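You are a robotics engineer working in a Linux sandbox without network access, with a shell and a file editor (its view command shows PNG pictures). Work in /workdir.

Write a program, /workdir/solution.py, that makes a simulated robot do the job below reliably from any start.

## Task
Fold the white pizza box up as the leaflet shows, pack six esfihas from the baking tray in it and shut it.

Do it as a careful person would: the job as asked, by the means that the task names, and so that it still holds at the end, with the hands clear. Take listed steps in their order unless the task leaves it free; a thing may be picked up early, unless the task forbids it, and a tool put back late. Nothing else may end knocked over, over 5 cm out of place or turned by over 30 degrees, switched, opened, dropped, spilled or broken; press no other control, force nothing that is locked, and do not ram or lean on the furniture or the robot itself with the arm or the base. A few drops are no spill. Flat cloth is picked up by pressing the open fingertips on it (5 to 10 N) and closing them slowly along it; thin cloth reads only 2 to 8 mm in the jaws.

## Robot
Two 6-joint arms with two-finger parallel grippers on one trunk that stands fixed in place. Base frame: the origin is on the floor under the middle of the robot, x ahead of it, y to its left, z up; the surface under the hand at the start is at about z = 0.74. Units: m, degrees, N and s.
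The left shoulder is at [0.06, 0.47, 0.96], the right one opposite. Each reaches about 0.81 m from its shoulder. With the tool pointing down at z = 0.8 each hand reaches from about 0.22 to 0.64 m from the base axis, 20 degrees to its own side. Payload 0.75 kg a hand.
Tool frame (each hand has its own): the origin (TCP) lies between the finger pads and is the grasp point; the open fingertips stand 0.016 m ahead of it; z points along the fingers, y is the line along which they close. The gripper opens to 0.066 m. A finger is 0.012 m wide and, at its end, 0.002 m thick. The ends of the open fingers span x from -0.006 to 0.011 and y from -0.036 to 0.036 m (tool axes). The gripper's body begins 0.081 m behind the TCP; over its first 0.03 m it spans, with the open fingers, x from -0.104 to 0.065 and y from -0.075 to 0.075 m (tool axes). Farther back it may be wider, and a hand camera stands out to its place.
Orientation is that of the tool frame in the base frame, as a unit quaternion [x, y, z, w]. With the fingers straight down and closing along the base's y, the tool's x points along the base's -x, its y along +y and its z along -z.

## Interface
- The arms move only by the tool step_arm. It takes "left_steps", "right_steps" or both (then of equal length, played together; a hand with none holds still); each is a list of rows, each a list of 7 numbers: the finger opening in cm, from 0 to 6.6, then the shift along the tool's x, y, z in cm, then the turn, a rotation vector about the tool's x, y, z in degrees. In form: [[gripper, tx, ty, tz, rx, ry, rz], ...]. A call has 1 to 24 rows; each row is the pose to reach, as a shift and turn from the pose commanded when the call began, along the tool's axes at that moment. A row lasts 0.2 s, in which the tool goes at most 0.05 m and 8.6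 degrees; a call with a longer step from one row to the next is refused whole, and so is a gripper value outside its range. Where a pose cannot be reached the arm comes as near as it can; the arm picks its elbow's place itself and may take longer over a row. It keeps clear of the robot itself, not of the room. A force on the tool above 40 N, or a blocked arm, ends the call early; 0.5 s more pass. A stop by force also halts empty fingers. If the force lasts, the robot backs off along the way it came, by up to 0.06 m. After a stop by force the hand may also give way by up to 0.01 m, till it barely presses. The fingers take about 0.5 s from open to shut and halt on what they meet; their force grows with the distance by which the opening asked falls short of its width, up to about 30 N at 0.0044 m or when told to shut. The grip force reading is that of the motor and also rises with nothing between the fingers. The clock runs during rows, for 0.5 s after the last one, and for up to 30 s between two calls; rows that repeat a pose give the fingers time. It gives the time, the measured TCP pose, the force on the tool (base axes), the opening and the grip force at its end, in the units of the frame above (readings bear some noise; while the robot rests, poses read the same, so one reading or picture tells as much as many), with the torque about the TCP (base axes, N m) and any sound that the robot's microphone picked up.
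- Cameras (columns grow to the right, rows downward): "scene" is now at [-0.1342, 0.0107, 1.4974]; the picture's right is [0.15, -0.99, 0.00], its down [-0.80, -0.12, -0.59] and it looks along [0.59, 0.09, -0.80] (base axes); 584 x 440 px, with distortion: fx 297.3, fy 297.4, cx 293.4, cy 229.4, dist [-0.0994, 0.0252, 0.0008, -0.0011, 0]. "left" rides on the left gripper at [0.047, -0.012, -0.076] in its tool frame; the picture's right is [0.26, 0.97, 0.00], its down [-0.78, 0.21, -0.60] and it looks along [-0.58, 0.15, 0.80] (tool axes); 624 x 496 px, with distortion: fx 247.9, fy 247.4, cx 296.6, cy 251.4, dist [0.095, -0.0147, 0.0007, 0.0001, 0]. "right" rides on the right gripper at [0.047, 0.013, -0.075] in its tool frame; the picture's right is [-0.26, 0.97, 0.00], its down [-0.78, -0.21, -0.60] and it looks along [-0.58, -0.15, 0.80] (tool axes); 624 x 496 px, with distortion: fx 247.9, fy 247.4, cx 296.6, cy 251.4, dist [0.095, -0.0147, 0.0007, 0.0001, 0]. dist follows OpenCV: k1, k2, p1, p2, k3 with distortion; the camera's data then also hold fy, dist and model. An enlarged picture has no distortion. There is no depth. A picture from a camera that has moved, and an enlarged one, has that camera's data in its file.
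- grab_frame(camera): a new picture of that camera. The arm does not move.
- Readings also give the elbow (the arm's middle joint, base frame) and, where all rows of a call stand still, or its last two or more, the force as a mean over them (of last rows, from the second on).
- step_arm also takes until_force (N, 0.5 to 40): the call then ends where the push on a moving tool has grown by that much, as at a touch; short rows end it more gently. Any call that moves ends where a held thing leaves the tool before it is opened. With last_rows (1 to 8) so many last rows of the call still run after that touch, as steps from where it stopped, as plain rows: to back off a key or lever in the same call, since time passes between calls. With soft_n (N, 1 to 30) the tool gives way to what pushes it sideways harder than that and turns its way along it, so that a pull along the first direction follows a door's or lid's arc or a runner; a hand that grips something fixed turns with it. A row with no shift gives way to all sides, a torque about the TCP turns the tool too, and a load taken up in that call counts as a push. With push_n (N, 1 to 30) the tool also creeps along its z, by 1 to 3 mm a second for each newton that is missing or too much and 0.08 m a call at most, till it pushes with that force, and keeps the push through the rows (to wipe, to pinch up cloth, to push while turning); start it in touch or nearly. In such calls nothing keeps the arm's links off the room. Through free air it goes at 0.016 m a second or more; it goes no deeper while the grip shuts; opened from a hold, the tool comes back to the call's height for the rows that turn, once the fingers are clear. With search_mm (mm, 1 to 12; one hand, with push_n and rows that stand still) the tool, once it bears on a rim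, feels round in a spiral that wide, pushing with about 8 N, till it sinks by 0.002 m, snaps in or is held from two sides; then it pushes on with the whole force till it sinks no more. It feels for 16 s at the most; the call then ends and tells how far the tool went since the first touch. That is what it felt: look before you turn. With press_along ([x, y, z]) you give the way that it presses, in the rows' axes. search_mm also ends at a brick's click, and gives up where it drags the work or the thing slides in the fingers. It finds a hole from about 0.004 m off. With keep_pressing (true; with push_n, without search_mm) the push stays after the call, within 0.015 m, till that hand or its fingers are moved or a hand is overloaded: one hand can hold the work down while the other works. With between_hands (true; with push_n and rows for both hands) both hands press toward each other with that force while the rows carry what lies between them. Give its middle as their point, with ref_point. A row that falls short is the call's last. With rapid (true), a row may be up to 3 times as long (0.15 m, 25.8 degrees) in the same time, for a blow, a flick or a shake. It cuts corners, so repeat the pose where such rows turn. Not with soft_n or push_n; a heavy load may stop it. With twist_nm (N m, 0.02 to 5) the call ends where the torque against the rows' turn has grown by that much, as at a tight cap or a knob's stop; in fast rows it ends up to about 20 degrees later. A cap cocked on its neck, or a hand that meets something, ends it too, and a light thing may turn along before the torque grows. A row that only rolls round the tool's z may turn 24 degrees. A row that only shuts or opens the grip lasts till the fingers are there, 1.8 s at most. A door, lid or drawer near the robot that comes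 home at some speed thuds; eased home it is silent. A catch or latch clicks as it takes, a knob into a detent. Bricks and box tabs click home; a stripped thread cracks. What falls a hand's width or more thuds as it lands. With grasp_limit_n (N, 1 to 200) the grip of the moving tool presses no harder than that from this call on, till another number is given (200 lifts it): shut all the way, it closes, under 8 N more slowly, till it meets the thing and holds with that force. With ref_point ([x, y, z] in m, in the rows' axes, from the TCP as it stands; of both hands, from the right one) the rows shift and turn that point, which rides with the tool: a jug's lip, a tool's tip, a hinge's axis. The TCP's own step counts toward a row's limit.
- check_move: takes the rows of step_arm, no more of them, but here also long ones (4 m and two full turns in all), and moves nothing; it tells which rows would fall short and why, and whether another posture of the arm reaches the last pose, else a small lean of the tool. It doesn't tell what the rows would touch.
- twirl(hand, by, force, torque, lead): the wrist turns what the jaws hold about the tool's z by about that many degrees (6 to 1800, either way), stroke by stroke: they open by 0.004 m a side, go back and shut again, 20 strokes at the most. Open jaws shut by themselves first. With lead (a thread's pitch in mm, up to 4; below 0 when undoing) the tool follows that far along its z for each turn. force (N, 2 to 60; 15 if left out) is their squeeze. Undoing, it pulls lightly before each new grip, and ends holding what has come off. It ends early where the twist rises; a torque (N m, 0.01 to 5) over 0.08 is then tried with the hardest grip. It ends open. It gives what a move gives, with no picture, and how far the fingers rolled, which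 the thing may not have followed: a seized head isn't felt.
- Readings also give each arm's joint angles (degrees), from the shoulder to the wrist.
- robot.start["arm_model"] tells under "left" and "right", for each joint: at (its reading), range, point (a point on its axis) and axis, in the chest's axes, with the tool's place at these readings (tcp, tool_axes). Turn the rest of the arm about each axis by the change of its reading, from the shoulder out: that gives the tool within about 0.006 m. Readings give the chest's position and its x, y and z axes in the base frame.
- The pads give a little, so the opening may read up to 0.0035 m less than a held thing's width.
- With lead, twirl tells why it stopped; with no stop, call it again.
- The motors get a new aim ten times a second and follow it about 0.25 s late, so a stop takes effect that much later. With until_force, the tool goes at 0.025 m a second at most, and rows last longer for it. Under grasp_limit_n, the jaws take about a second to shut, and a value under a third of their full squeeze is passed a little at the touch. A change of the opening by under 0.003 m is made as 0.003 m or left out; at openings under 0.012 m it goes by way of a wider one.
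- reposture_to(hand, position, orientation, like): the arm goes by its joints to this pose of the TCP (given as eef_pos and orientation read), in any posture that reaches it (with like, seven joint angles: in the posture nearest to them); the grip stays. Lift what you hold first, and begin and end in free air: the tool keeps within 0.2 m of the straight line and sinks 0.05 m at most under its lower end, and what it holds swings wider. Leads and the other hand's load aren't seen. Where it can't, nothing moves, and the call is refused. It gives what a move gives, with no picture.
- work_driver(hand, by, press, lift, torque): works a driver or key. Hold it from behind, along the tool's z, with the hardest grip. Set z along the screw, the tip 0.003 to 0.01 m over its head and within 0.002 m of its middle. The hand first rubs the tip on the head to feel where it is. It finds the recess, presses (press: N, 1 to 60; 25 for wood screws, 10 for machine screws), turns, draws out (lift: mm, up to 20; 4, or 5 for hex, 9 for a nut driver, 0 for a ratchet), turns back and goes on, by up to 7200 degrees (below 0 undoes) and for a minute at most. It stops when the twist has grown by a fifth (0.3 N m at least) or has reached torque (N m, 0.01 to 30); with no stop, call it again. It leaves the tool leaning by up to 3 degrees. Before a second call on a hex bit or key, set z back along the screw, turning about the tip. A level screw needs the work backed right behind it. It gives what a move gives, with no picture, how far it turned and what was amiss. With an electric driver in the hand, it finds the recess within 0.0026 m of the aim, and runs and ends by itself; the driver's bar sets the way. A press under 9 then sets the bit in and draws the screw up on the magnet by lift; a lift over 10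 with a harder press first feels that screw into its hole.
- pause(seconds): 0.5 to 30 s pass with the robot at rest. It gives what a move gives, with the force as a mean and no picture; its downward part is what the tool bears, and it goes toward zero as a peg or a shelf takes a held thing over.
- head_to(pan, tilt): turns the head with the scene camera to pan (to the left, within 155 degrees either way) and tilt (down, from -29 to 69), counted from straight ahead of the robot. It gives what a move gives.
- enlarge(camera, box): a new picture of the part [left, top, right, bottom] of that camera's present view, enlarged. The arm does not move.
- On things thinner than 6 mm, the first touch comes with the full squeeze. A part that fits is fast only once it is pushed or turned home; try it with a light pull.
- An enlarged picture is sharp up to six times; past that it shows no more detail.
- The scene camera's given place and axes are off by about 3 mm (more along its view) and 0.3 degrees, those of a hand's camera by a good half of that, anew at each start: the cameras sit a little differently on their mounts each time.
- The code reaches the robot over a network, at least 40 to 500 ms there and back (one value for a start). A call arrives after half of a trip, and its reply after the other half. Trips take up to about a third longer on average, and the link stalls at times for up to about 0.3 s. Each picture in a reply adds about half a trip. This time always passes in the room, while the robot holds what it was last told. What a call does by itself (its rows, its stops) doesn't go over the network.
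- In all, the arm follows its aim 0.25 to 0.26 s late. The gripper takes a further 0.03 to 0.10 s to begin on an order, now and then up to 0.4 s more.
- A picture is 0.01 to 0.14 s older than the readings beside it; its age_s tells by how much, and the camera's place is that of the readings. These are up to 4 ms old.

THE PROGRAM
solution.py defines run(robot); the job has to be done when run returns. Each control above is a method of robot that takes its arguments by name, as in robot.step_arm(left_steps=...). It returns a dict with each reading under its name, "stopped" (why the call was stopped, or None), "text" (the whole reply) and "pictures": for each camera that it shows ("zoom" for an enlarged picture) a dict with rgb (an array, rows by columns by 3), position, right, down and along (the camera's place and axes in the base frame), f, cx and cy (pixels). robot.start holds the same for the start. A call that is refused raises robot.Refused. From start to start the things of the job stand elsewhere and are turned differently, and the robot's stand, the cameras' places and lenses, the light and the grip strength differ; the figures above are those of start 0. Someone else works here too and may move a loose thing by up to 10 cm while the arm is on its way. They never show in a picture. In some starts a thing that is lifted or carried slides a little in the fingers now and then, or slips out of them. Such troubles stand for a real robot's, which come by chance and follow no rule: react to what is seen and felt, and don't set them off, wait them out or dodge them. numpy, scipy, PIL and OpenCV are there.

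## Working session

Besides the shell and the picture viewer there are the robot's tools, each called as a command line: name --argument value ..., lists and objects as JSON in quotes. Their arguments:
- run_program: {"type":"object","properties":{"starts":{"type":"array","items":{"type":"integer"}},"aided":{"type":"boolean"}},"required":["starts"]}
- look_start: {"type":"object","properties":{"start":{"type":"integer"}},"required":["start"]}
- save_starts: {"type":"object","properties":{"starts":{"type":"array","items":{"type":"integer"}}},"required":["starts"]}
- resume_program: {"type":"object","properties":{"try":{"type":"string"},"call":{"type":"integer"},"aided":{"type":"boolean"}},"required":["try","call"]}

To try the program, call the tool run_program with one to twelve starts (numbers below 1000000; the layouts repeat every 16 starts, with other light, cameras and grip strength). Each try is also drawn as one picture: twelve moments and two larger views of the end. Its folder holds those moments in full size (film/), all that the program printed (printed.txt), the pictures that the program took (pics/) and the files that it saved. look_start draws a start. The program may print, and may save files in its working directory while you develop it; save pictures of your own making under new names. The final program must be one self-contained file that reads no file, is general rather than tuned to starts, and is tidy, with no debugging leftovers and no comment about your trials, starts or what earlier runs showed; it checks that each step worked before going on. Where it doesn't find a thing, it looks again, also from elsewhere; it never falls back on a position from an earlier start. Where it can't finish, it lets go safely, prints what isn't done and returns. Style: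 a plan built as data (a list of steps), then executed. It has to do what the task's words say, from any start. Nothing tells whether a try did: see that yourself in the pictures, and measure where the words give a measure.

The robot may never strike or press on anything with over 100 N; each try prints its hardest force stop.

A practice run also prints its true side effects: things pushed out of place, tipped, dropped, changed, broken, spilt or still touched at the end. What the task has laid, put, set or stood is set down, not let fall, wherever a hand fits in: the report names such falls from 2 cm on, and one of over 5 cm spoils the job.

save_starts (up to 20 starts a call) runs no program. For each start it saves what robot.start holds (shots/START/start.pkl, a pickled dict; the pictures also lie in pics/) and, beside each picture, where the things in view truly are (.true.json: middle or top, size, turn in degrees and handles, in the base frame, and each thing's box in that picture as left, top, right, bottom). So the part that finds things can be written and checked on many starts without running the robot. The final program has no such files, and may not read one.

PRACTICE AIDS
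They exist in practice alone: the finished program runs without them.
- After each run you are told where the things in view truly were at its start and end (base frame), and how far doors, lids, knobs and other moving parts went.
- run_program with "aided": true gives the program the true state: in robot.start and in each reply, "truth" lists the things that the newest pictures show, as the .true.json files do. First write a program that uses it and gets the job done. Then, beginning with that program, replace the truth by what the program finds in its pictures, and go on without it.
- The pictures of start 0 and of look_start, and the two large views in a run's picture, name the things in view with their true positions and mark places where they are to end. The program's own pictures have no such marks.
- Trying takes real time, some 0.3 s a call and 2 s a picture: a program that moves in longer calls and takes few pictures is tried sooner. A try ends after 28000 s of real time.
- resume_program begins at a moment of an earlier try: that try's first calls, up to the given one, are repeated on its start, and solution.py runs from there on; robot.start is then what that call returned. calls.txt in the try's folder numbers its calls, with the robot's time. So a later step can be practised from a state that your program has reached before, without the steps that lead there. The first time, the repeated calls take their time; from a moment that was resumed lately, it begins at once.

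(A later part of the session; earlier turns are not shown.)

run_program --starts '[6,10,11,12]' --aided true

```text
start 6: the program ran to its end; ended at 718 s after 423 calls; force stops 0; side effects: none; picture: runs/084_start6/film.png
truly, at the start (base frame, m): white pizza box middle [0.413, 0.142, 0.741], turned 1.0 degrees; esfiha middle [0.474, -0.345, 0.753], turned 1.0 degrees; white pizza box inside top [0.412, 0.144, 0.743], turned 1.0 degrees; esfiha middle [0.397, -0.318, 0.753], turned 51.0 degrees; esfiha middle [0.502, -0.268, 0.753], turned -99.0 degrees; esfiha middle [0.452, -0.163, 0.753], turned -149.0 degrees; esfiha middle [0.424, -0.24, 0.753], turned -49.0 degrees; esfiha middle [0.529, -0.19, 0.753], turned 161.0 degrees; white pizza box front wall middle [0.415, 0.014, 0.741], turned to -0.0 degrees (shut 90.0, open 0.0); white pizza box left front ear middle [0.292, 0.01, 0.741], turned to 0.0 degrees (shut 90.0, open 0.0); white pizza box wall top middle [0.416, -0.011, 0.741], turned to 0.0 degrees (shut 90.0, open 0.0); white pizza box inner wall middle [0.416, -0.035, 0.741], turned to 0.0 degrees (shut 90.0, open 0.0); white pizza box left side middle [0.289, 0.14, 0.741], turned to 0.0 degrees (shut 90.0, open 0.0); white pizza box right front ear middle [0.538, 0.014, 0.741], turned to 0.0 degrees (shut 90.0, open 0.0); white pizza box right side middle [0.536, 0.145, 0.741], turned to 0.0 degrees (shut 90.0, open 0.0); baking tray middle [0.463, -0.254, 0.744], turned 161.0 degrees
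truly, at the end (base frame, m): white pizza box middle [0.289, 0.387, 0.742], turned -2.0 degrees; white pizza box inside top [0.289, 0.389, 0.744], turned -2.0 degrees; white pizza box inner wall middle [0.284, 0.217, 0.769], turned to 13.0 degrees (shut 90.0, open 0.0); white pizza box wall top middle [0.284, 0.236, 0.753], turned to 14.1 degrees (shut 90.0, open 0.0); white pizza box front wall middle [0.285, 0.26, 0.747], turned to 13.9 degrees (shut 90.0, open 0.0); white pizza box left front ear middle [0.207, 0.28, 0.767], turned to 75.4 degrees (shut 90.0, open 0.0); white pizza box right front ear middle [0.364, 0.274, 0.766], turned to 74.2 degrees (shut 90.0, open 0.0); white pizza box left side middle [0.184, 0.391, 0.763], turned to 80.6 degrees (shut 90.0, open 0.0); white pizza box right side middle [0.394, 0.383, 0.764], turned to 82.3 degrees (shut 90.0, open 0.0); white pizza box left back ear middle [0.212, 0.497, 0.768], turned to 81.0 degrees (shut 90.0, open 0.0); white pizza box right back ear middle [0.374, 0.491, 0.767], turned to 80.5 degrees (shut 90.0, open 0.0); white pizza box back wall middle [0.294, 0.515, 0.742], turned to -1.8 degrees (shut 90.0, open 0.0); white pizza box lid middle [0.298, 0.638, 0.741], turned to 1.5 degrees (shut 90.0, open 0.0); leaflet middle [0.702, 0.259, 0.873], turned -76.0 degrees; white pizza box right lid wing middle [0.412, 0.637, 0.742], turned to 0.3 degrees (shut 90.0, open 0.0)
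truly, parts that move: white pizza box front wall turns from 90 (shut) to 0 (open) degrees: -0 at the start, -0 to 32.5 on the way, 13.9 at the end; white pizza box left front ear turns from 90 (shut) to 0 (open) degrees: 0 at the start, -22.6 to 145.2 on the way, 75.4 at the end; white pizza box wall top turns from 90 (shut) to 0 (open) degrees: 0 at the start, -0.1 to 35.6 on the way, 14.1 at the end; white pizza box inner wall turns from 90 (shut) to 0 (open) degrees: 0 at the start, 0 to 33.7 on the way, 13 at the end; white pizza box left side turns from 90 (shut) to 0 (open) degrees: 0 at the start, -0.1 to 147.1 on the way, 80.6 at the end; white pizza box right front ear turns from 90 (shut) to 0 (open) degrees: 0 at the start, -14.8 to 142 on the way, 74.2 at the end; white pizza box right side turns from 90 (shut) to 0 (open) degrees: 0 at the start, -0.1 to 143.7 on the way, 82.3 at the end; white pizza box lid flap turns from 90 (shut) to 0 (open) degrees: 0 at the start, 0 to 0 on the way, 0 at the end
GiveUp('fold the front wall up and roll it over the ears') calls 421 real 599 fw=14 nfe=75 wt=14 iw=13 ns=81 ffe=74 fs=82 nbe=81 fbe=80

start 10: the program ran to its end; ended at 218 s after 136 calls; force stops 0; side effects: esfiha box right side is still touched; picture: runs/084_start10/film.png
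truly, at the start (base frame, m): white pizza box middle [0.441, 0.245, 0.741], turned 13.0 degrees; esfiha middle [0.54, -0.136, 0.753], turned -135.0 degrees; white pizza box inside top [0.441, 0.246, 0.743], turned 13.0 degrees; esfiha middle [0.431, -0.175, 0.753], turned 75.0 degrees; esfiha middle [0.47, -0.284, 0.753], turned 25.0 degrees; esfiha middle [0.396, -0.249, 0.753], turned -25.0 degrees; esfiha middle [0.505, -0.21, 0.753], turned 125.0 degrees; esfiha middle [0.466, -0.101, 0.753], turned 175.0 degrees; white pizza box left front ear middle [0.352, 0.089, 0.741], turned to 0.0 degrees (shut 90.0, open 0.0); white pizza box left side middle [0.321, 0.216, 0.741], turned to 0.0 degrees (shut 90.0, open 0.0); baking tray middle [0.468, -0.192, 0.744], turned -25.0 degrees; white pizza box front wall middle [0.471, 0.12, 0.741], turned to -0.0 degrees (shut 90.0, open 0.0); white pizza box wall top middle [0.477, 0.096, 0.741], turned to 0.0 degrees (shut 90.0, open 0.0); white pizza box inner wall middle [0.482, 0.072, 0.741], turned to 0.0 degrees (shut 90.0, open 0.0); white pizza box left back ear middle [0.292, 0.34, 0.741], turned to 0.0 degrees (shut 90.0, open 0.0); white pizza box right front ear middle [0.591, 0.146, 0.741], turned to 0.0 degrees (shut 90.0, open 0.0)
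truly, at the end (base frame, m): white pizza box middle [0.43, 0.241, 0.741], turned 13.0 degrees; esfiha middle [0.54, -0.136, 0.753], turned -135.0 degrees; white pizza box inside top [0.43, 0.243, 0.743], turned 13.0 degrees; esfiha middle [0.431, -0.175, 0.753], turned 75.0 degrees; esfiha middle [0.47, -0.284, 0.753], turned 25.0 degrees; esfiha middle [0.505, -0.21, 0.753], turned 125.0 degrees; esfiha middle [0.466, -0.101, 0.753], turned 175.0 degrees; white pizza box right side middle [0.515, 0.261, 0.758], turned to 130.9 degrees (shut 90.0, open 0.0); white pizza box right front ear middle [0.546, 0.135, 0.758], turned to -0.7 degrees (shut 90.0, open 0.0); white pizza box front wall middle [0.46, 0.116, 0.742], turned to 0.6 degrees (shut 90.0, open 0.0); white pizza box wall top middle [0.466, 0.092, 0.742], turned to 0.1 degrees (shut 90.0, open 0.0); white pizza box inner wall middle [0.471, 0.068, 0.742], turned to 0.0 degrees (shut 90.0, open 0.0); white pizza box left side middle [0.31, 0.213, 0.742], turned to 0.2 degrees (shut 90.0, open 0.0); leaflet middle [0.716, 0.307, 0.873], turned -90.0 degrees; white pizza box left front ear middle [0.341, 0.086, 0.742], turned to 1.2 degrees (shut 90.0, open 0.0); baking tray middle [0.468, -0.192, 0.744], turned -25.0 degrees
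truly, parts that move: white pizza box left front ear turns from 90 (shut) to 0 (open) degrees: 0 at the start, 0 to 1.2 on the way, 1.2 at the end; white pizza box left side turns from 90 (shut) to 0 (open) degrees: 0 at the start, 0 to 0.2 on the way, 0.2 at the end; white pizza box front wall turns from 90 (shut) to 0 (open) degrees: -0 at the start, -0 to 0.6 on the way, 0.6 at the end; white pizza box wall top turns from 90 (shut) to 0 (open) degrees: 0 at the start, 0 to 0.1 on the way, 0.1 at the end; white pizza box inner wall turns from 90 (shut) to 0 (open) degrees: 0 at the start, 0 to 0 on the way, 0 at the end; white pizza box left back ear turns from 90 (shut) to 0 (open) degrees: 0 at the start, 0 to 3.9 on the way, 1 at the end; white pizza box right front ear turns from 90 (shut) to 0 (open) degrees: 0 at the start, -2.4 to 0 on the way, -0.7 at the end; white pizza box lid flap turns from 90 (shut) to 0 (open) degrees: 0 at the start, 0 to 0 on the way, 0 at the end
Refused('row 1 steps farther than a row can; nothing moved') calls 133 real 172 fs=132

start 11: the program ran to its end; ended at 311 s after 181 calls; force stops 0; side effects: esfiha box right side is still touched; picture: runs/084_start11/film.png
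truly, at the start (base frame, m): white pizza box middle [0.372, 0.282, 0.741], turned 9.0 degrees; esfiha middle [0.408, -0.184, 0.753], turned 60.0 degrees; white pizza box inside top [0.372, 0.283, 0.743], turned 9.0 degrees; esfiha middle [0.379, -0.022, 0.753], turned -100.0 degrees; esfiha middle [0.327, -0.198, 0.753], turned 10.0 degrees; esfiha middle [0.313, -0.118, 0.753], turned 110.0 degrees; esfiha middle [0.299, -0.037, 0.753], turned -150.0 degrees; esfiha middle [0.394, -0.103, 0.753], turned 160.0 degrees; white pizza box front wall middle [0.392, 0.155, 0.741], turned to -0.0 degrees (shut 90.0, open 0.0); white pizza box wall top middle [0.396, 0.13, 0.741], turned to 0.0 degrees (shut 90.0, open 0.0); white pizza box inner wall middle [0.4, 0.106, 0.741], turned to 0.0 degrees (shut 90.0, open 0.0); white pizza box left front ear middle [0.271, 0.134, 0.741], turned to 0.0 degrees (shut 90.0, open 0.0); white pizza box right front ear middle [0.514, 0.172, 0.741], turned to 0.0 degrees (shut 90.0, open 0.0); white pizza box left side middle [0.251, 0.263, 0.741], turned to 0.0 degrees (shut 90.0, open 0.0); white pizza box right side middle [0.494, 0.301, 0.741], turned to 0.0 degrees (shut 90.0, open 0.0); white pizza box back wall middle [0.353, 0.408, 0.741], turned to -0.0 degrees (shut 90.0, open 0.0)
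truly, at the end (base frame, m): white pizza box middle [0.334, 0.296, 0.741], turned -1.0 degrees; esfiha middle [0.408, -0.184, 0.753], turned 60.0 degrees; esfiha middle [0.379, -0.022, 0.753], turned -100.0 degrees; esfiha middle [0.327, -0.198, 0.753], turned 10.0 degrees; esfiha middle [0.313, -0.118, 0.753], turned 110.0 degrees; esfiha middle [0.299, -0.037, 0.753], turned -150.0 degrees; esfiha middle [0.394, -0.103, 0.753], turned 160.0 degrees; white pizza box right side middle [0.42, 0.295, 0.756], turned to 137.9 degrees (shut 90.0, open 0.0); white pizza box right front ear middle [0.421, 0.165, 0.759], turned to -8.9 degrees (shut 90.0, open 0.0); white pizza box front wall middle [0.333, 0.168, 0.742], turned to 0.3 degrees (shut 90.0, open 0.0); white pizza box wall top middle [0.333, 0.143, 0.742], turned to 0.8 degrees (shut 90.0, open 0.0); white pizza box inner wall middle [0.333, 0.119, 0.743], turned to 1.0 degrees (shut 90.0, open 0.0); leaflet middle [0.663, 0.352, 0.873], turned -85.0 degrees; baking tray middle [0.353, -0.11, 0.744], turned 10.0 degrees
truly, parts that move: white pizza box front wall turns from 90 (shut) to 0 (open) degrees: -0 at the start, -0 to 2.7 on the way, 0.3 at the end; white pizza box wall top turns from 90 (shut) to 0 (open) degrees: 0 at the start, 0 to 0.8 on the way, 0.8 at the end; white pizza box inner wall turns from 90 (shut) to 0 (open) degrees: 0 at the start, 0 to 1 on the way, 1 at the end; white pizza box left front ear turns from 90 (shut) to 0 (open) degrees: 0 at the start, 0 to 2.5 on the way, 1 at the end; white pizza box right front ear turns from 90 (shut) to 0 (open) degrees: 0 at the start, -13.3 to 49.9 on the way, -8.9 at the end; white pizza box left side turns from 90 (shut) to 0 (open)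 degrees: 0 at the start, 0 to 0.1 on the way, 0.1 at the end; white pizza box right side turns from 90 (shut) to 0 (open) degrees: 0 at the start, -0.1 to 141.2 on the way, 137.9 at the end; white pizza box back wall turns from 90 (shut) to 0 (open) degrees: -0 at the start, -0 to 0.1 on the way, 0 at the end
Refused('row 1 steps farther than a row can; nothing moved') calls 178 real 254 ffe=-13 fs=139 fbe=-13

start 12: the program ran to its end; ended at 474 s after 316 calls; force stops 0; side effects: esfiha box left side is still touched; picture: runs/084_start12/film.png
truly, at the start (base frame, m): white pizza box middle [0.394, 0.186, 0.741], turned 6.0 degrees; esfiha middle [0.449, -0.221, 0.753], turned -120.0 degrees; white pizza box inside top [0.394, 0.188, 0.743], turned 6.0 degrees; esfiha middle [0.502, -0.158, 0.753], turned 140.0 degrees; esfiha middle [0.396, -0.283, 0.753], turned -20.0 degrees; esfiha middle [0.334, -0.23, 0.753], turned 30.0 degrees; esfiha middle [0.387, -0.168, 0.753], turned -70.0 degrees; esfiha middle [0.44, -0.105, 0.753], turned -170.0 degrees; white pizza box front wall middle [0.407, 0.059, 0.741], turned to -0.0 degrees (shut 90.0, open 0.0); white pizza box left front ear middle [0.285, 0.044, 0.741], turned to 0.0 degrees (shut 90.0, open 0.0); white pizza box wall top middle [0.409, 0.034, 0.741], turned to 0.0 degrees (shut 90.0, open 0.0); white pizza box inner wall middle [0.412, 0.01, 0.741], turned to 0.0 degrees (shut 90.0, open 0.0); white pizza box left side middle [0.271, 0.174, 0.741], turned to 0.0 degrees (shut 90.0, open 0.0); baking tray middle [0.418, -0.194, 0.744], turned 140.0 degrees; white pizza box right front ear middle [0.529, 0.069, 0.741], turned to 0.0 degrees (shut 90.0, open 0.0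); white pizza box right side middle [0.516, 0.199, 0.741], turned to 0.0 degrees (shut 90.0, open 0.0)
truly, at the end (base frame, m): white pizza box middle [0.441, 0.286, 0.741], turned 6.0 degrees; white pizza box inside top [0.441, 0.288, 0.743], turned 6.0 degrees; white pizza box left side middle [0.357, 0.278, 0.755], turned to 140.0 degrees (shut 90.0, open 0.0); white pizza box left back ear middle [0.34, 0.404, 0.76], turned to -13.4 degrees (shut 90.0, open 0.0); white pizza box back wall middle [0.429, 0.414, 0.742], turned to 0.1 degrees (shut 90.0, open 0.0); white pizza box right side middle [0.545, 0.296, 0.763], turned to 82.1 degrees (shut 90.0, open 0.0); white pizza box right back ear middle [0.534, 0.423, 0.763], turned to -2.0 degrees (shut 90.0, open 0.0); white pizza box lid middle [0.417, 0.536, 0.742], turned to -0.1 degrees (shut 90.0, open 0.0); white pizza box left lid wing middle [0.303, 0.528, 0.742], turned to 0.1 degrees (shut 90.0, open 0.0); white pizza box right lid wing middle [0.53, 0.55, 0.742], turned to 0.2 degrees (shut 90.0, open 0.0); white pizza box lid flap middle [0.405, 0.654, 0.742], turned to 0.2 degrees (shut 90.0, open 0.0)
truly, parts that move: white pizza box front wall turns from 90 (shut) to 0 (open) degrees: -0 at the start, -0.1 to 5.1 on the way, 0.1 at the end; white pizza box left front ear turns from 90 (shut) to 0 (open) degrees: 0 at the start, -23.2 to 49.9 on the way, -12.9 at the end; white pizza box wall top turns from 90 (shut) to 0 (open) degrees: 0 at the start, 0 to 1 on the way, 0.9 at the end; white pizza box inner wall turns from 90 (shut) to 0 (open) degrees: 0 at the start, 0 to 1.1 on the way, 1.1 at the end; white pizza box left side turns from 90 (shut) to 0 (open) degrees: 0 at the start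, -0.1 to 146.1 on the way, 140 at the end; white pizza box right front ear turns from 90 (shut) to 0 (open) degrees: 0 at the start, -18 to 39.3 on the way, -1.2 at the end; white pizza box right side turns from 90 (shut) to 0 (open) degrees: 0 at the start, -0.1 to 144.9 on the way, 82.1 at the end; white pizza box lid flap turns from 90 (shut) to 0 (open) degrees: 0 at the start, 0 to 0.2 on the way, 0.2 at the end
Refused('row 1 steps farther than a row can; nothing moved') calls 313 real 402 nfe=-23 ns=144 fs=82 nbe=-23
```

```bash
cd /workdir; for s in 10 11 12; do cp runs/084_start$s/overview4.pkl over/$s.pkl || ls runs/084_start$s; done; grep -v "^   " runs/084_start6/log.txt | cut -c1-170
```

```text
MEASURED left [ 0.5  0.3  0.1 -2.   1.3  4.3  7.6  7.2  0.2 -3.  -2.   3.4 -0.2  0.2  0. ] box [414.3 151.7   1.2] [413. 142.   1.]
STEP lever_side far side call 34
 MOVE
 hover fbe 122 103 -1 +1 38 pic 10 t 79 place 415 152 1 d 0.3 -0.2 -0.0  
 LOOK 51 pic 11 t 103 place 415 147 1 d 1.8 -2.1 -0.2 fbe=-8 BAD fbe -8/17
STEP lever_side far side call 51
 MOVE
 hover fbe 122 103 -1 +1 54 pic 12 t 111 place 414 148 1 d 1.2 -0.8 -0.1  
 LOOK 63 pic 13 t 127 place 392 139 14 d 1.4 0.5 -0.4 fbe=23 
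STEP lever_side far side call 63
 hover fs 102 135 +1 +1 66 pic 14 t 131 place 391 138 14 d 1.1 -0.6 -0.4  
 LOOK 82 pic 15 t 158 place 390 136 14 d 0.9 -2.2 -0.3 fs=13 BAD fs 13/21
STEP pry_side far side call 82
 hover fs 102 35 +1 +1 85 pic 16 t 162 place 392 137 14 d 2.5 -1.4 -0.4  BAD ffe 4/0
 LOOK 99 pic 17 t 183 place 387 137 14 d 2.1 -1.6 0.1 fs=36 
STEP bite_side far side call 99
 hover fs 102 70 +1 +1 102 pic 18 t 186 place 387 137 14 d 1.8 -1.3 0.0  
 LOOK 116 pic 19 t 208 place 389 138 14 d 1.7 -1.5 0.0 fs=71 
STEP draw_over far side call 116
 hover fs 102 0 +1 +1 119 pic 20 t 212 place 389 138 14 d 1.3 -1.8 0.0  
 LOOK 129 pic 21 t 230 place 392 138 14 d 2.5 -2.5 -0.3 fs=80 BAD fbe 8/-3
STEP lever_side near side call 129
 MOVE
 hover fs 102 60 +1 +1 132 pic 22 t 234 place 392 138 14 d 2.5 -2.3 -0.5  
 LOOK 141 pic 23 t 247 place 449 137 10 d 1.9 -3.1 -0.1 fs=79 
STEP lever_side near side call 141
 hover nbe -122 103 +1 +1 144 pic 24 t 251 place 448 139 10 d 0.4 -0.3 -0.2  
 LOOK 158 pic 25 t 277 place 449 136 10 d -0.2 -0.6 -0.0 nbe=16 
STEP lever_side near side call 158
 hover ns -102 135 +1 +1 161 pic 26 t 281 place 448 137 10 d -1.4 0.2 -0.1  
 LOOK 178 pic 27 t 304 place 450 137 10 d -0.6 1.5 0.0 ns=15 BAD nbe 22/18 fW -3/0
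STEP pry_side near side call 178
 hover ns -102 70 +1 +1 181 pic 28 t 307 place 450 136 10 d -0.1 -0.0 0.1  BAD nbe 22/18
 LOOK 198 pic 29 t 330 place 468 136 11 d 0.2 0.1 0.4 ns=38 
STEP bite_side near side call 198
 hover ns -102 70 -1 +1 201 pic 30 t 335 place 468 134 11 d 0.9 -1.6 0.3  
 LOOK 212 pic 31 t 355 place 467 132 10 d -0.0 -2.3 -0.2 ns=68 BAD nbe 12/8
STEP draw_over far side call 212
 hover fs 102 45 +1 +1 215 pic 32 t 359 place 469 133 10 d 1.2 -1.8 -0.3  BAD nbe 12/8
 LOOK 228 pic 33 t 379 place 471 134 10 d 1.8 -0.7 -0.7 fs=83 BAD nbe 12/8 fbe 1/-3
STEP draw_over near side call 228
 hover ns -102 45 +1 +1 231 pic 34 t 385 place 471 134 10 d 1.4 -1.1 -0.3  BAD nbe 12/8 fbe 1/-3
 LOOK 241 pic 35 t 403 place 464 133 9 d -2.1 -1.2 -0.2 ns=81 BAD fbe 1/-3 nfe -0/-9
STEP roll_ear near front ear call 241
 MOVE
 hover fs 102 60 +1 +1 244 pic 36 t 410 place 468 134 9 d 1.7 -0.4 0.1  BAD fbe 1/-3
 LOOK 253 pic 37 t 424 place 429 160 5 d 0.9 -2.4 0.1 fs=82 
STEP roll_ear near front ear call 253
 hover nfe -80 -103 +1 +1 256 pic 38 t 427 place 430 159 5 d 1.2 -4.0 0.1  
 LOOK 267 pic 39 t 449 place 426 161 5 d 0.6 -1.2 0.2 nfe=86 BAD nfe 86/76
STEP roll_ear near back ear call 267
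 hover nbe -80 103 -1 +1 270 pic 40 t 453 place 425 161 5 d -0.1 -1.1 0.2  
 LOOK 281 pic 41 t 476 place 416 153 1 d 0.6 -0.3 -0.7 nbe=83 
STEP roll_ear far front ear call 281
 MOVE
 hover fs 102 0 +1 +1 284 pic 42 t 482 place 418 154 1 d 2.3 0.1 -0.5  
 LOOK 293 pic 43 t 495 place 292 195 -0 d 1.6 -3.3 -0.5 fs=82 
STEP roll_ear far front ear call 293
 hover ffe 80 -103 +1 +1 296 pic 44 t 500 place 292 197 -0 d 1.7 -1.9 -0.4  
 LOOK 307 pic 45 t 522 place 300 201 -3 d 2.8 -2.3 -0.6 ffe=76 
STEP roll_ear far back ear call 307
 hover fbe 80 103 -1 +1 310 pic 46 t 526 place 298 201 -3 d 0.6 -2.8 -0.6  
 LOOK 321 pic 47 t 549 place 306 194 1 d 2.5 -0.0 0.2 fbe=82 
STEP rock front wall call 321
 MOVE
 hover fs 102 0 +1 +1 324 pic 48 t 553 place 305 193 1 d 2.1 -0.6 0.1  
 LOOK 333 pic 49 t 568 place 290 337 -0 d 1.8 -3.1 -0.3 fs=82 
STEP rock front wall call 333
 hover fw 76 -106 +1 +1 336 pic 50 t 571 place 289 338 0 d 0.3 -1.7 -0.2  
 LOOK 347 pic 51 t 590 place 299 346 -4 d 0.9 -0.6 0.0 fw=21 BAD fw 21/11
STEP raise_strip call 347
 hover fw 0 -106 -1 +1 350 pic 52 t 596 place 301 347 -4 d 2.9 0.1 -0.1  
 LOOK 361 pic 53 t 616 place 298 356 -4 d 1.2 0.1 0.0 fw=23 wt=4 iw=4 BAD fw 23/13 iw 4/12 wt 4/13
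STEP raise_strip call 361
 hover fw 0 -106 -1 +1 364 pic 54 t 620 place 299 356 -4 d 3.0 0.3 0.2  
 LOOK 376 pic 55 t 640 place 297 364 -3 d 1.4 -0.6 -0.5 fw=14 wt=11 iw=12 
STEP raise_strip call 376
 hover fw 0 -106 -1 +1 379 pic 56 t 644 place 298 364 -3 d 2.9 -0.5 -0.4  
 LOOK 390 pic 57 t 664 place 295 374 -3 d 1.4 -0.3 -0.2 fw=15 wt=10 iw=13 BAD wt 10/14
STEP raise_strip call 390
 hover fw 0 -106 -1 +1 393 pic 58 t 668 place 296 374 -3 d 2.4 -0.4 -0.1  BAD wt 10/14
 LOOK 404 pic 59 t 687 place 293 385 -2 d 0.7 0.5 0.4 fw=15 wt=10 iw=13 BAD wt 10/14
STEP raise_strip call 404
 hover fw 0 -106 -1 +1 407 pic 60 t 691 place 294 385 -2 d 1.8 0.1 0.5  BAD wt 10/14
 LOOK 421 pic 61 t 714 place 292 397 -2 d 1.3 0.1 -0.1 fw=15 wt=10 iw=13 BAD wt 10/14
Traceback (most recent call last):
  File "solution.py", line 1625, in run
  File "solution.py", line 1519, in run
  File "solution.py", line 1608, in work
  File "solution.py", line 1510, in work
<run_path>.GiveUp: fold the front wall up and roll it over the ears
```

```bash
cd /workdir; for s in 10 11 12; do grep -v "^   " runs/084_start$s/log.txt | cut -c1-150 | grep -v '^  File\|Traceback' ; grep "^   [0-9]" runs/084_start$s/log.txt | tail -4 | cut -c1-250; done
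```

```text
MEASURED left [-1.  -0.3  0.9  2.5  1.8 -0.4 12.9 -3.6  0.9  0.3 -0.4  0.4 -0.  -0.1  0. ] box [443.8 241.7  13.7] [441. 244.  13.]
STEP lever_side far side call 34
 hover fbe 122 103 -1 +1 38 pic 10 t 75 place 445 243 14 d 1.4 1.3 0.1  
 LOOK 51 pic 11 t 98 place 444 240 14 d 0.5 -0.3 -0.1 fbe=6 BAD fbe 6/14
STEP lever_side far side call 51
 hover fbe 122 103 -1 +1 54 pic 12 t 100 place 445 242 14 d 0.9 1.2 -0.2  
 LOOK 69 pic 13 t 119 place 447 234 13 d 1.4 -3.3 -0.4 fbe=6 BAD fbe 6/24
STEP lever_side far side call 69
 hover fs 102 135 +1 +1 72 pic 14 t 122 place 447 237 13 d 1.0 -0.9 -0.5  
 LOOK 88 pic 15 t 148 place 439 236 14 d -0.7 -1.4 -0.1 fs=10 BAD fs 10/19
STEP pry_side far side call 88
 hover fs 102 35 +1 +1 91 pic 16 t 151 place 439 237 14 d -0.8 -0.6 -0.2  
 LOOK 108 pic 17 t 178 place 430 235 14 d -1.7 -0.8 -0.5 fs=37 BAD fbe 35/24 fs 37/42
STEP bite_side far side call 108
 hover fs 102 70 +1 +1 111 pic 18 t 181 place 431 234 14 d -0.8 -2.0 -0.5  BAD fs 38/42
 LOOK 125 pic 19 t 202 place 431 239 14 d 0.5 0.2 0.1 fs=72 
STEP draw_over far side call 125
 hover fs 102 0 +1 +1 128 pic 20 t 205 place 431 238 14 d 0.6 -0.9 0.1  
Refused: row 1 steps farther than a row can; nothing moved

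   130 touch l @ 89 -1 11 e -1 -0 0 F -7 4 2 g 65.8 0N  box 431 239 14  
   131 touch l @ 89 1 4 e -1 2 5 F -9 4 15 g 66.0 1N  box 431 239 14  
   132 draw_over l @ 89 1 3 e -1 2 0 F -7 6 27 g 66.0 0N  box 431 239 14  
   133 draw_over l @ 72 0 17 e 9 1 9 F 2 -1 1 g 24.9 3N fbe=0 fs=132 box 434 239 14  ['stopped in row 15 (left hand): the held thing left the tool; the commanded pose is now the measured one']
MEASURED left [ 0.4  0.1 -0.5  0.4  0.7  3.9  2.7 -0.2 -2.7 -0.7  2.1  1.  -0.   0.2 -0.1] box [374.5 279.    8.4] [373. 282.   9.]
STEP lever_side far side call 37
 MOVE
 hover fbe 122 103 +1 +1 41 pic 10 t 78 place 376 279 9 d 1.4 0.4 0.1  
 LOOK 54 pic 11 t 102 place 376 278 8 d 1.0 0.8 0.5 fbe=16 
STEP lever_side far side call 54
 MOVE
 hover fbe 122 103 -1 +1 57 pic 12 t 107 place 375 277 8 d -0.7 0.1 0.6  
 LOOK 66 pic 13 t 123 place 344 280 -0 d 1.4 1.9 0.4 fbe=22 
STEP lever_side far side call 66
 hover ffe 122 -103 -1 +1 69 pic 14 t 127 place 345 279 -0 d 2.7 0.7 0.4  
 LOOK 85 pic 15 t 154 place 344 286 1 d 1.1 0.1 0.4 ffe=10 
STEP lever_side far side call 85
 hover ffe 122 -103 -1 +1 88 pic 16 t 157 place 344 286 1 d 1.7 0.0 0.3  
 LOOK 104 pic 17 t 184 place 343 291 1 d 1.7 1.9 -0.3 ffe=15 BAD ffe 15/22
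STEP lever_side far side call 104
 hover fs 102 -138 +1 +1 107 pic 18 t 188 place 343 289 1 d 1.2 -0.4 -0.5  
 LOOK 121 pic 19 t 214 place 338 289 0 d 0.9 -1.3 -0.1 fs=15 
STEP pry_side far side call 121
 hover fs 102 -70 +1 +1 124 pic 20 t 217 place 339 290 0 d 1.0 -0.2 -0.2  
 LOOK 142 pic 21 t 247 place 333 289 -0 d 0.1 -1.5 0.3 fs=40 
STEP bite_side far side call 142
 hover fs 102 -70 +1 +1 145 pic 22 t 250 place 333 289 -0 d 0.6 -1.5 0.4  
 LOOK 156 pic 23 t 271 place 335 293 -1 d 1.1 -0.4 -0.2 fs=69 BAD fbe 24/10
STEP draw_over far side call 156
 hover fs 102 -45 +1 +1 159 pic 24 t 274 place 334 294 -1 d 0.8 0.8 -0.2  
 LOOK 169 pic 25 t 293 place 330 294 -0 d -3.2 0.6 1.5 fs=72 BAD fs 72/78 fbe 10/-2
STEP draw_over far side call 169
 hover fs 102 -45 +1 +1 172 pic 26 t 296 place 330 293 -0 d -3.1 0.5 1.3  BAD fs 73/78
Refused: row 1 steps farther than a row can; nothing moved

   175 settle l @ 87 -42 11 e -0 0 -0 F 0 -1 2 g 66.0 0N  box 333 293 -2  
   176 touch l @ 86 -41 4 e -1 1 5 F -5 2 17 g 66.0 0N  box 333 293 -2  
   177 draw_over l @ 86 -41 4 e -1 1 1 F -6 5 26 g 66.0 0N  box 333 293 -2  
   178 draw_over l @ 68 -41 17 e 7 2 10 F 1 0 4 g 22.1 1N ffe=-13 fs=139 fbe=-13 box 335 293 -2  ['stopped in row 15 (left hand): the held thing left the tool; the commanded pose is now the measured one']
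MEASURED left [ 0.5 -0.  -0.2 -0.6  4.1  1.8  8.6  1.2 -1.4 -3.4 -0.6  3.8  0.2  0.   0. ] box [388.7 187.5   5.7] [394. 186.   6.]
STEP lever_side far side call 33
 MOVE
 hover fbe 122 103 +1 +1 37 pic 10 t 68 place 391 187 6 d 2.5 -0.8 0.1  
 LOOK 53 pic 11 t 93 place 391 183 5 d 1.7 -0.5 0.5 fbe=17 
STEP lever_side far side call 53
 MOVE
 hover fbe 122 103 +1 +1 56 pic 12 t 100 place 392 182 5 d 2.3 -1.4 0.4  
 LOOK 65 pic 13 t 114 place 299 217 6 d 0.8 -0.8 -0.3 fbe=21 
STEP lever_side far side call 65
 hover ffe 122 -103 -1 +1 68 pic 14 t 117 place 301 216 7 d 2.8 -1.1 -0.2  
 LOOK 81 pic 15 t 140 place 299 224 7 d 3.2 -0.3 -0.2 ffe=3 BAD ffe 3/15
STEP lever_side far side call 81
 hover fs 102 -138 +1 +1 84 pic 16 t 144 place 298 223 6 d 1.8 -1.6 -0.5  
 LOOK 101 pic 17 t 170 place 294 223 6 d 0.6 -1.3 0.1 fs=14 
STEP pry_side far side call 101
 hover fs 102 -35 +1 +1 104 pic 18 t 172 place 294 224 6 d 0.4 -0.4 0.0  
 LOOK 122 pic 19 t 201 place 283 223 5 d -3.7 -0.4 -0.3 fs=30 BAD fs 30/42
STEP bite_side far side call 122
 hover fs 102 -70 +1 +1 125 pic 20 t 204 place 287 223 6 d 0.3 -0.9 -0.2  
 LOOK 140 pic 21 t 225 place 292 224 5 d 0.8 -0.5 0.1 fs=72 BAD fbe 22/9
STEP draw_over far side call 140
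 MOVE
 hover fs 102 0 +1 +1 143 pic 22 t 231 place 291 224 5 d 0.7 -0.5 0.2  
 LOOK 152 pic 23 t 242 place 320 221 5 d 0.5 -0.6 -0.1 fs=72 
STEP draw_over far side call 152
 hover fs 102 -45 +1 +1 155 pic 24 t 245 place 320 221 5 d 0.8 -0.3 -0.1  
 LOOK 169 pic 25 t 264 place 315 219 6 d -2.6 -1.3 0.9 fs=74 BAD fs 74/78 fbe 8/3
STEP draw_over far side call 169
 hover fs 102 -45 +1 +1 172 pic 26 t 267 place 315 219 6 d -2.5 -1.3 0.9  BAD fs 74/78 fbe 8/3
 LOOK 182 pic 27 t 283 place 321 219 5 d 0.1 -0.4 -0.1 fs=83 BAD fbe 8/-2
STEP lever_side near side call 182
 MOVE
 hover fs 102 0 +1 +1 185 pic 28 t 288 place 321 219 5 d 0.1 -0.3 -0.1  
 LOOK 194 pic 29 t 299 place 431 280 5 d 1.0 -3.6 0.5 fs=83 
STEP lever_side near side call 194
 hover nfe -122 -103 -1 +1 197 pic 30 t 303 place 430 282 5 d 0.5 -1.5 0.6  
 LOOK 212 pic 31 t 326 place 430 283 5 d 0.5 -0.5 0.5 nfe=5 
STEP lever_side near side call 212
 hover nfe -122 -103 -1 +1 215 pic 32 t 329 place 430 283 5 d 0.6 -1.0 0.5  
 LOOK 231 pic 33 t 353 place 430 287 4 d 0.4 -0.3 -0.3 nfe=20 
STEP lever_side near side call 231
 hover ns -102 -138 +1 +1 234 pic 34 t 356 place 430 288 4 d 0.6 0.5 -0.3  
 LOOK 249 pic 35 t 381 place 434 287 5 d 1.3 0.0 -0.2 ns=16 BAD nbe 8/0 ns 16/21
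STEP pry_side near side call 249
 hover ns -102 -35 -1 +1 252 pic 36 t 386 place 433 287 4 d 0.4 0.5 -0.3  BAD ns 16/21
 LOOK 269 pic 37 t 408 place 441 284 5 d 0.2 -1.4 -0.1 ns=43 
STEP bite_side near side call 269
 hover ns -102 -70 -1 +1 272 pic 38 t 411 place 441 284 5 d 0.7 -1.5 -0.1  
 LOOK 286 pic 39 t 433 place 439 286 5 d -0.2 -1.3 0.2 ns=64 BAD nfe 16/10 ns 64/68
STEP draw_over near side call 286
 hover ns -102 0 +1 +1 289 pic 40 t 437 place 440 288 5 d 0.4 0.1 0.2  BAD nfe 16/10 ns 64/68
 LOOK 302 pic 41 t 456 place 437 290 5 d -1.1 1.4 0.2 ns=78 BAD nfe 16/-2
STEP draw_over near side call 302
 hover ns -102 0 +1 +1 305 pic 42 t 459 place 437 290 5 d -0.8 1.3 0.4  
Refused: row 1 steps farther than a row can; nothing moved

   310 settle l @ -91 1 12 e -0 -0 1 F -0 0 -4 g 66.1 0N  box 438 288 5  
   311 touch l @ -90 0 5 e 1 -0 6 F -9 8 23 g 65.0 0N  box 438 288 5  
   312 draw_over l @ -91 2 4 e 0 -1 0 F 0 -1 24 g 65.8 0N  box 439 288 6  
   313 draw_over l @ -67 0 18 e -3 -2 10 F -6 1 5 g 17.7 2N nfe=-23 ns=144 nbe=-23 box 436 287 6  ['stopped in row 16 (left hand): the held thing left the tool; the commanded pose is now the measured one']
```

```bash
cd /workdir; awk '/STEP rock front wall call 333/,/STEP raise_strip call 376/' runs/084_start6/log.txt | cut -c1-200; grep -n "def raise1" -A32 dev/piv.py
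```

```text
STEP rock front wall call 333
 hover fw 76 -106 +1 +1 336 pic 50 t 571 place 289 338 0 d 0.3 -1.7 -0.2  
   337 rock l @ 75 -109 17 e -1 -0 0 F 1 -1 2 g 30.0 0N  box 288 340 0  
   338 rock l @ 74 -104 17 e -0 0 0 F 5 -4 0 g 2.0 21N ffe=91 box 290 339 0  
   339 rock l @ 71 -104 11 e -2 0 -1 F -6 2 12 g 2.3 21N fs=91 box 291 339 0  
   340 rock l @ 71 -99 11 e 2 3 -0 F -7 11 16 g 17.5 21N fw=13 ffe=87 fs=92 box 298 331 -2 13 
   341 rock l @ 71 -106 11 e -2 1 -1 F 4 -4 -0 g 2.0 21N fw=11 wt=1 fs=91 box 298 347 -4  
   342 rock l @ 73 -107 16 e -0 0 0 F -1 0 -5 g 20.1 0N ffe=75 fs=82 box 298 347 -4  
   343 rock l @ 73 -110 74 e -1 1 -1 F -0 1 -3 g 20.1 0N  box 298 347 -4  
 LOOK 347 pic 51 t 590 place 299 346 -4 d 0.9 -0.6 0.0 fw=21 BAD fw 21/11
STEP raise_strip call 347
 hover fw 0 -106 -1 +1 350 pic 52 t 596 place 301 347 -4 d 2.9 0.1 -0.1  
   351 slide_in l @ 2 -197 20 e -0 1 0 F -4 8 4 g 33.7 0N  box 298 347 -4  
   352 slide_in l @ 2 -171 16 e -1 -2 2 F 3 -9 -4 g 33.7 0N  box 298 347 -4  
   353 raise_strip l @ 2 -171 32 e -1 1 1 F 2 -4 -3 g 2.3 16N fw=19 wt=10 iw=10 box 298 355 -4  
   354 raise_strip l @ 3 -142 65 e 0 1 -1 F 4 -3 -2 g 3.0 16N fw=32 wt=32 iw=31 box 303 379 -5 3 
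   355 raise_strip l @ 4 -171 38 e -1 -0 -0 F -4 6 2 g 2.3 15N fw=15 wt=13 iw=12 box 296 357 -4 1 
   356 raise_strip l @ 4 -171 37 e -1 -1 -1 F -1 2 2 g 22.1 0N fw=14 box 296 356 -4  
   357 raise_strip l @ 5 -202 68 e -0 0 1 F -3 8 2 g 22.1 0N  box 296 356 -4  
 LOOK 361 pic 53 t 616 place 298 356 -4 d 1.2 0.1 0.0 fw=23 wt=4 iw=4 BAD fw 23/13 iw 4/12 wt 4/13
STEP raise_strip call 361
 hover fw 0 -106 -1 +1 364 pic 54 t 620 place 299 356 -4 d 3.0 0.3 0.2  
   365 slide_in l @ 3 -188 41 e -1 0 1 F -4 6 2 g 35.6 0N  box 296 356 -4  
   366 settle l @ 4 -189 39 e 1 -1 -0 F -3 7 2 g 35.6 0N  box 296 356 -4  
   367 slide_in l @ 3 -158 34 e -1 -1 1 F 3 -7 -3 g 35.6 0N  box 296 356 -4  
   368 raise_strip l @ 3 -170 31 e -0 1 1 F -2 7 2 g 2.0 21N  box 297 362 -4  
   369 raise_strip l @ 2 -140 66 e 0 2 0 F 5 -3 -3 g 2.3 21N fw=32 wt=34 iw=32 box 302 386 -5 3 
   370 raise_strip l @ 1 -169 39 e -1 1 1 F -3 6 3 g 2.0 21N fw=15 wt=13 iw=12 box 295 365 -3 2 
   371 raise_strip l @ 1 -170 39 e -1 -0 1 F -4 6 2 g 22.1 0N  box 295 365 -3  
   372 raise_strip l @ 1 -203 68 e -0 -0 1 F -2 8 2 g 22.1 0N  box 295 365 -3  
 LOOK 376 pic 55 t 640 place 297 364 -3 d 1.4 -0.6 -0.5 fw=14 wt=11 iw=12 
STEP raise_strip call 376
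112:def raise1(b,lean=-48,r=16):
113-    L=b.L; f=Fold(b,0,-106.5,(0,-1)); P,a=strip(b); se,ze=P[3][0],P[3][1]-1.5
114-    def make(o): f.sg=o; return [f.at(se,2,lean,34,1)[:2]]+[chain(f,(min(76,t-20),t-30,t),28)[:2] for t in range(40,165,10)]
115-    f.sg=L.choose(make); sb=se-(39-r)*cs(90+lean)[0]; zb=ze-(39-r)*cs(90+lean)[1]
116-    L.go(*f.at(se+14,50,lean,30,1)); L.path([f.at(se+10,8,lean,30,1)]); L.settle(); L.path([f.at(se,max(1.5,zb),lean,30,1),f.at(sb,max(1.5,zb),lean,30,1)],step=0.006)
117-    t0=90+lean; L.path([chain(f,(t0-22,t0-11,t0),r)],step=0.004)
118-    L.path([chain(f,(t-28,t-14,t),r) for t in np.linspace(t0+8,105,9)],turn=8); L.show('up')
119-    L.path([chain(f,(t*.8-4,t*.9-2,t),r) for t in np.linspace(95,t0,8)],turn=8); L.path([chain(f,(30,36,t0),r,g=18,gc=18)]); b.sync(); L.show('loose'); b.L.sg=f.sg
120-def raise2(b,lean=-48,r=28,top=103):
121-    L=b.L; f=Fold(b,0,-106.5,(0,-1),L.sg); P,a=strip(b,(25,6,6)); c,s=cs(90+lean); M=P[1]-np.array([c,s])*(42.8-r)+np.array([s,-c])*3
122-    L.path([f.at(*M,lean,18)],step=0.006); L.show('deep'); L.path([held(f,lean,r)],step=0.004,force=(0,0,-3)); L.show('bit')
123-    turn(b,L,f,r,[top-90],5); turn(b,L,f,r,[-28],2); L.path([held(f,-28,r,16,16)]); b.sync(); f=Fold(b,0,-106.5,(0,-1),L.sg); L.path([held(f,-30,72,18,18)]); L.show('out')
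124-def front(b): b.sync(); return Fold(b,0,-106.5,(0,-1),b.L.sg)
125-def over(b,r=28,top=162):
126-    L=b.L; f=front(b); P,a=strip(b,(48,8,8)); L.path([chain(f,a,r,g=14,gc=14)]); L.path([chain(f,a,r)])
127-    def ang(t): t1=a[0]+(t-a[2])*0.27; return t1,t1+(t-t1)*0.62,t
128-    L.path([chain(f,ang(t),r) for t in np.linspace(a[2]+8,top,13)],turn=8,force=(0,0,-5)); L.show('over'); f=front(b); l=top-90
129-    x,z=f.tip(L,1); print(x,z); L.path([f.at(x,z-2,l,8,1),f.at(x-1,z-8,l-6,14,1),f.at(x-1,43,l-20,20,1)],force=(0,0,-4),step=0.004); L.show('down'); f=front(b); x,z=f.tip(L,1); print(x,z); b.look(0,-100,20,60)
130-    L.path([f.at(-25,41,30,24,1),f.at(-25,39,-4,24,1)],force=(0,0,-5)); L.show('upright'); f=front(b); print(f.tip(L,1)); b.look(0,-100,20,60)
131-def tuck(b):
132-    L=b.L; f=front(b)
133-    L.path([f.at(-26,38,-4,2,1)],force=(0,0,-5),step=0.002); L.path([f.at(-28,37,22,2,-1)],force=(0,0,-5)); L.show('closed'); L.path([f.at(-28,37,22,g,-1) for g in range(8,54,6)],force=(0,0,-5)); L.show('swapped'); f=front(b); print(f.tip(L,-1))
134-    L.path([f.at(-30,36,6,48,-1),f.at(-29,33,0,36,-1),f.at(-26,26,0,29,-1)],force=(0,0,-4),step=0.005); L.show('half'); b.look(0,-100,20,60); f=front(b); print(f.tip(L,-1))
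135-    L.path([f.at(-20,20,0,22,-1),f.at(-9,16,0,10,-1,6)],force=(0,0,-4),step=0.004); L.show('shut')
136-    L.path([f.at(-9,9,0,10,-1,6)],force=(0,0,-12),step=0.004); L.show('pressed'); b.look(0,-100,20,60)
137-    L.fingers(0.02); L.show('open'); L.fingers(0.04); L.move(L.goal[0]+[0,0,0.08]); L.show('off'); b.look(0,-100,20,60)
138-def overbend(b,L,f,r,top,press=8):
139-    """from a shallow pinch: turn, then the outer tip carries the flap on while the inner one stands on the card"""
140-    turn(b,L,f,r,[54],press,False); way=[]
141-    for phi,g in((146,14),(148,22),((148+top)/2,24),(top,24)):
142-        c,s=cs(phi); z=3+r*s; way.append(f.at(r*c,z-1,min(54,np.degrees(np.arcsin(min(1,(z-3)/g)))),g,1))
143-    L.path(way,force=(0,0,-press-3),step=0.004); L.show('flat'); print(np.round(f.tip(L,1)),np.round(f.tip(L,-1)))
144-    L.path([f.at(r*cs(150)[0],3+r*cs(150)[1],15,24,1),f.at(-12,30,5,26,1),f.at(8,36,0,30,1),f.at(12,65,0,30,1)]); b.sync(); L.show('off')
```

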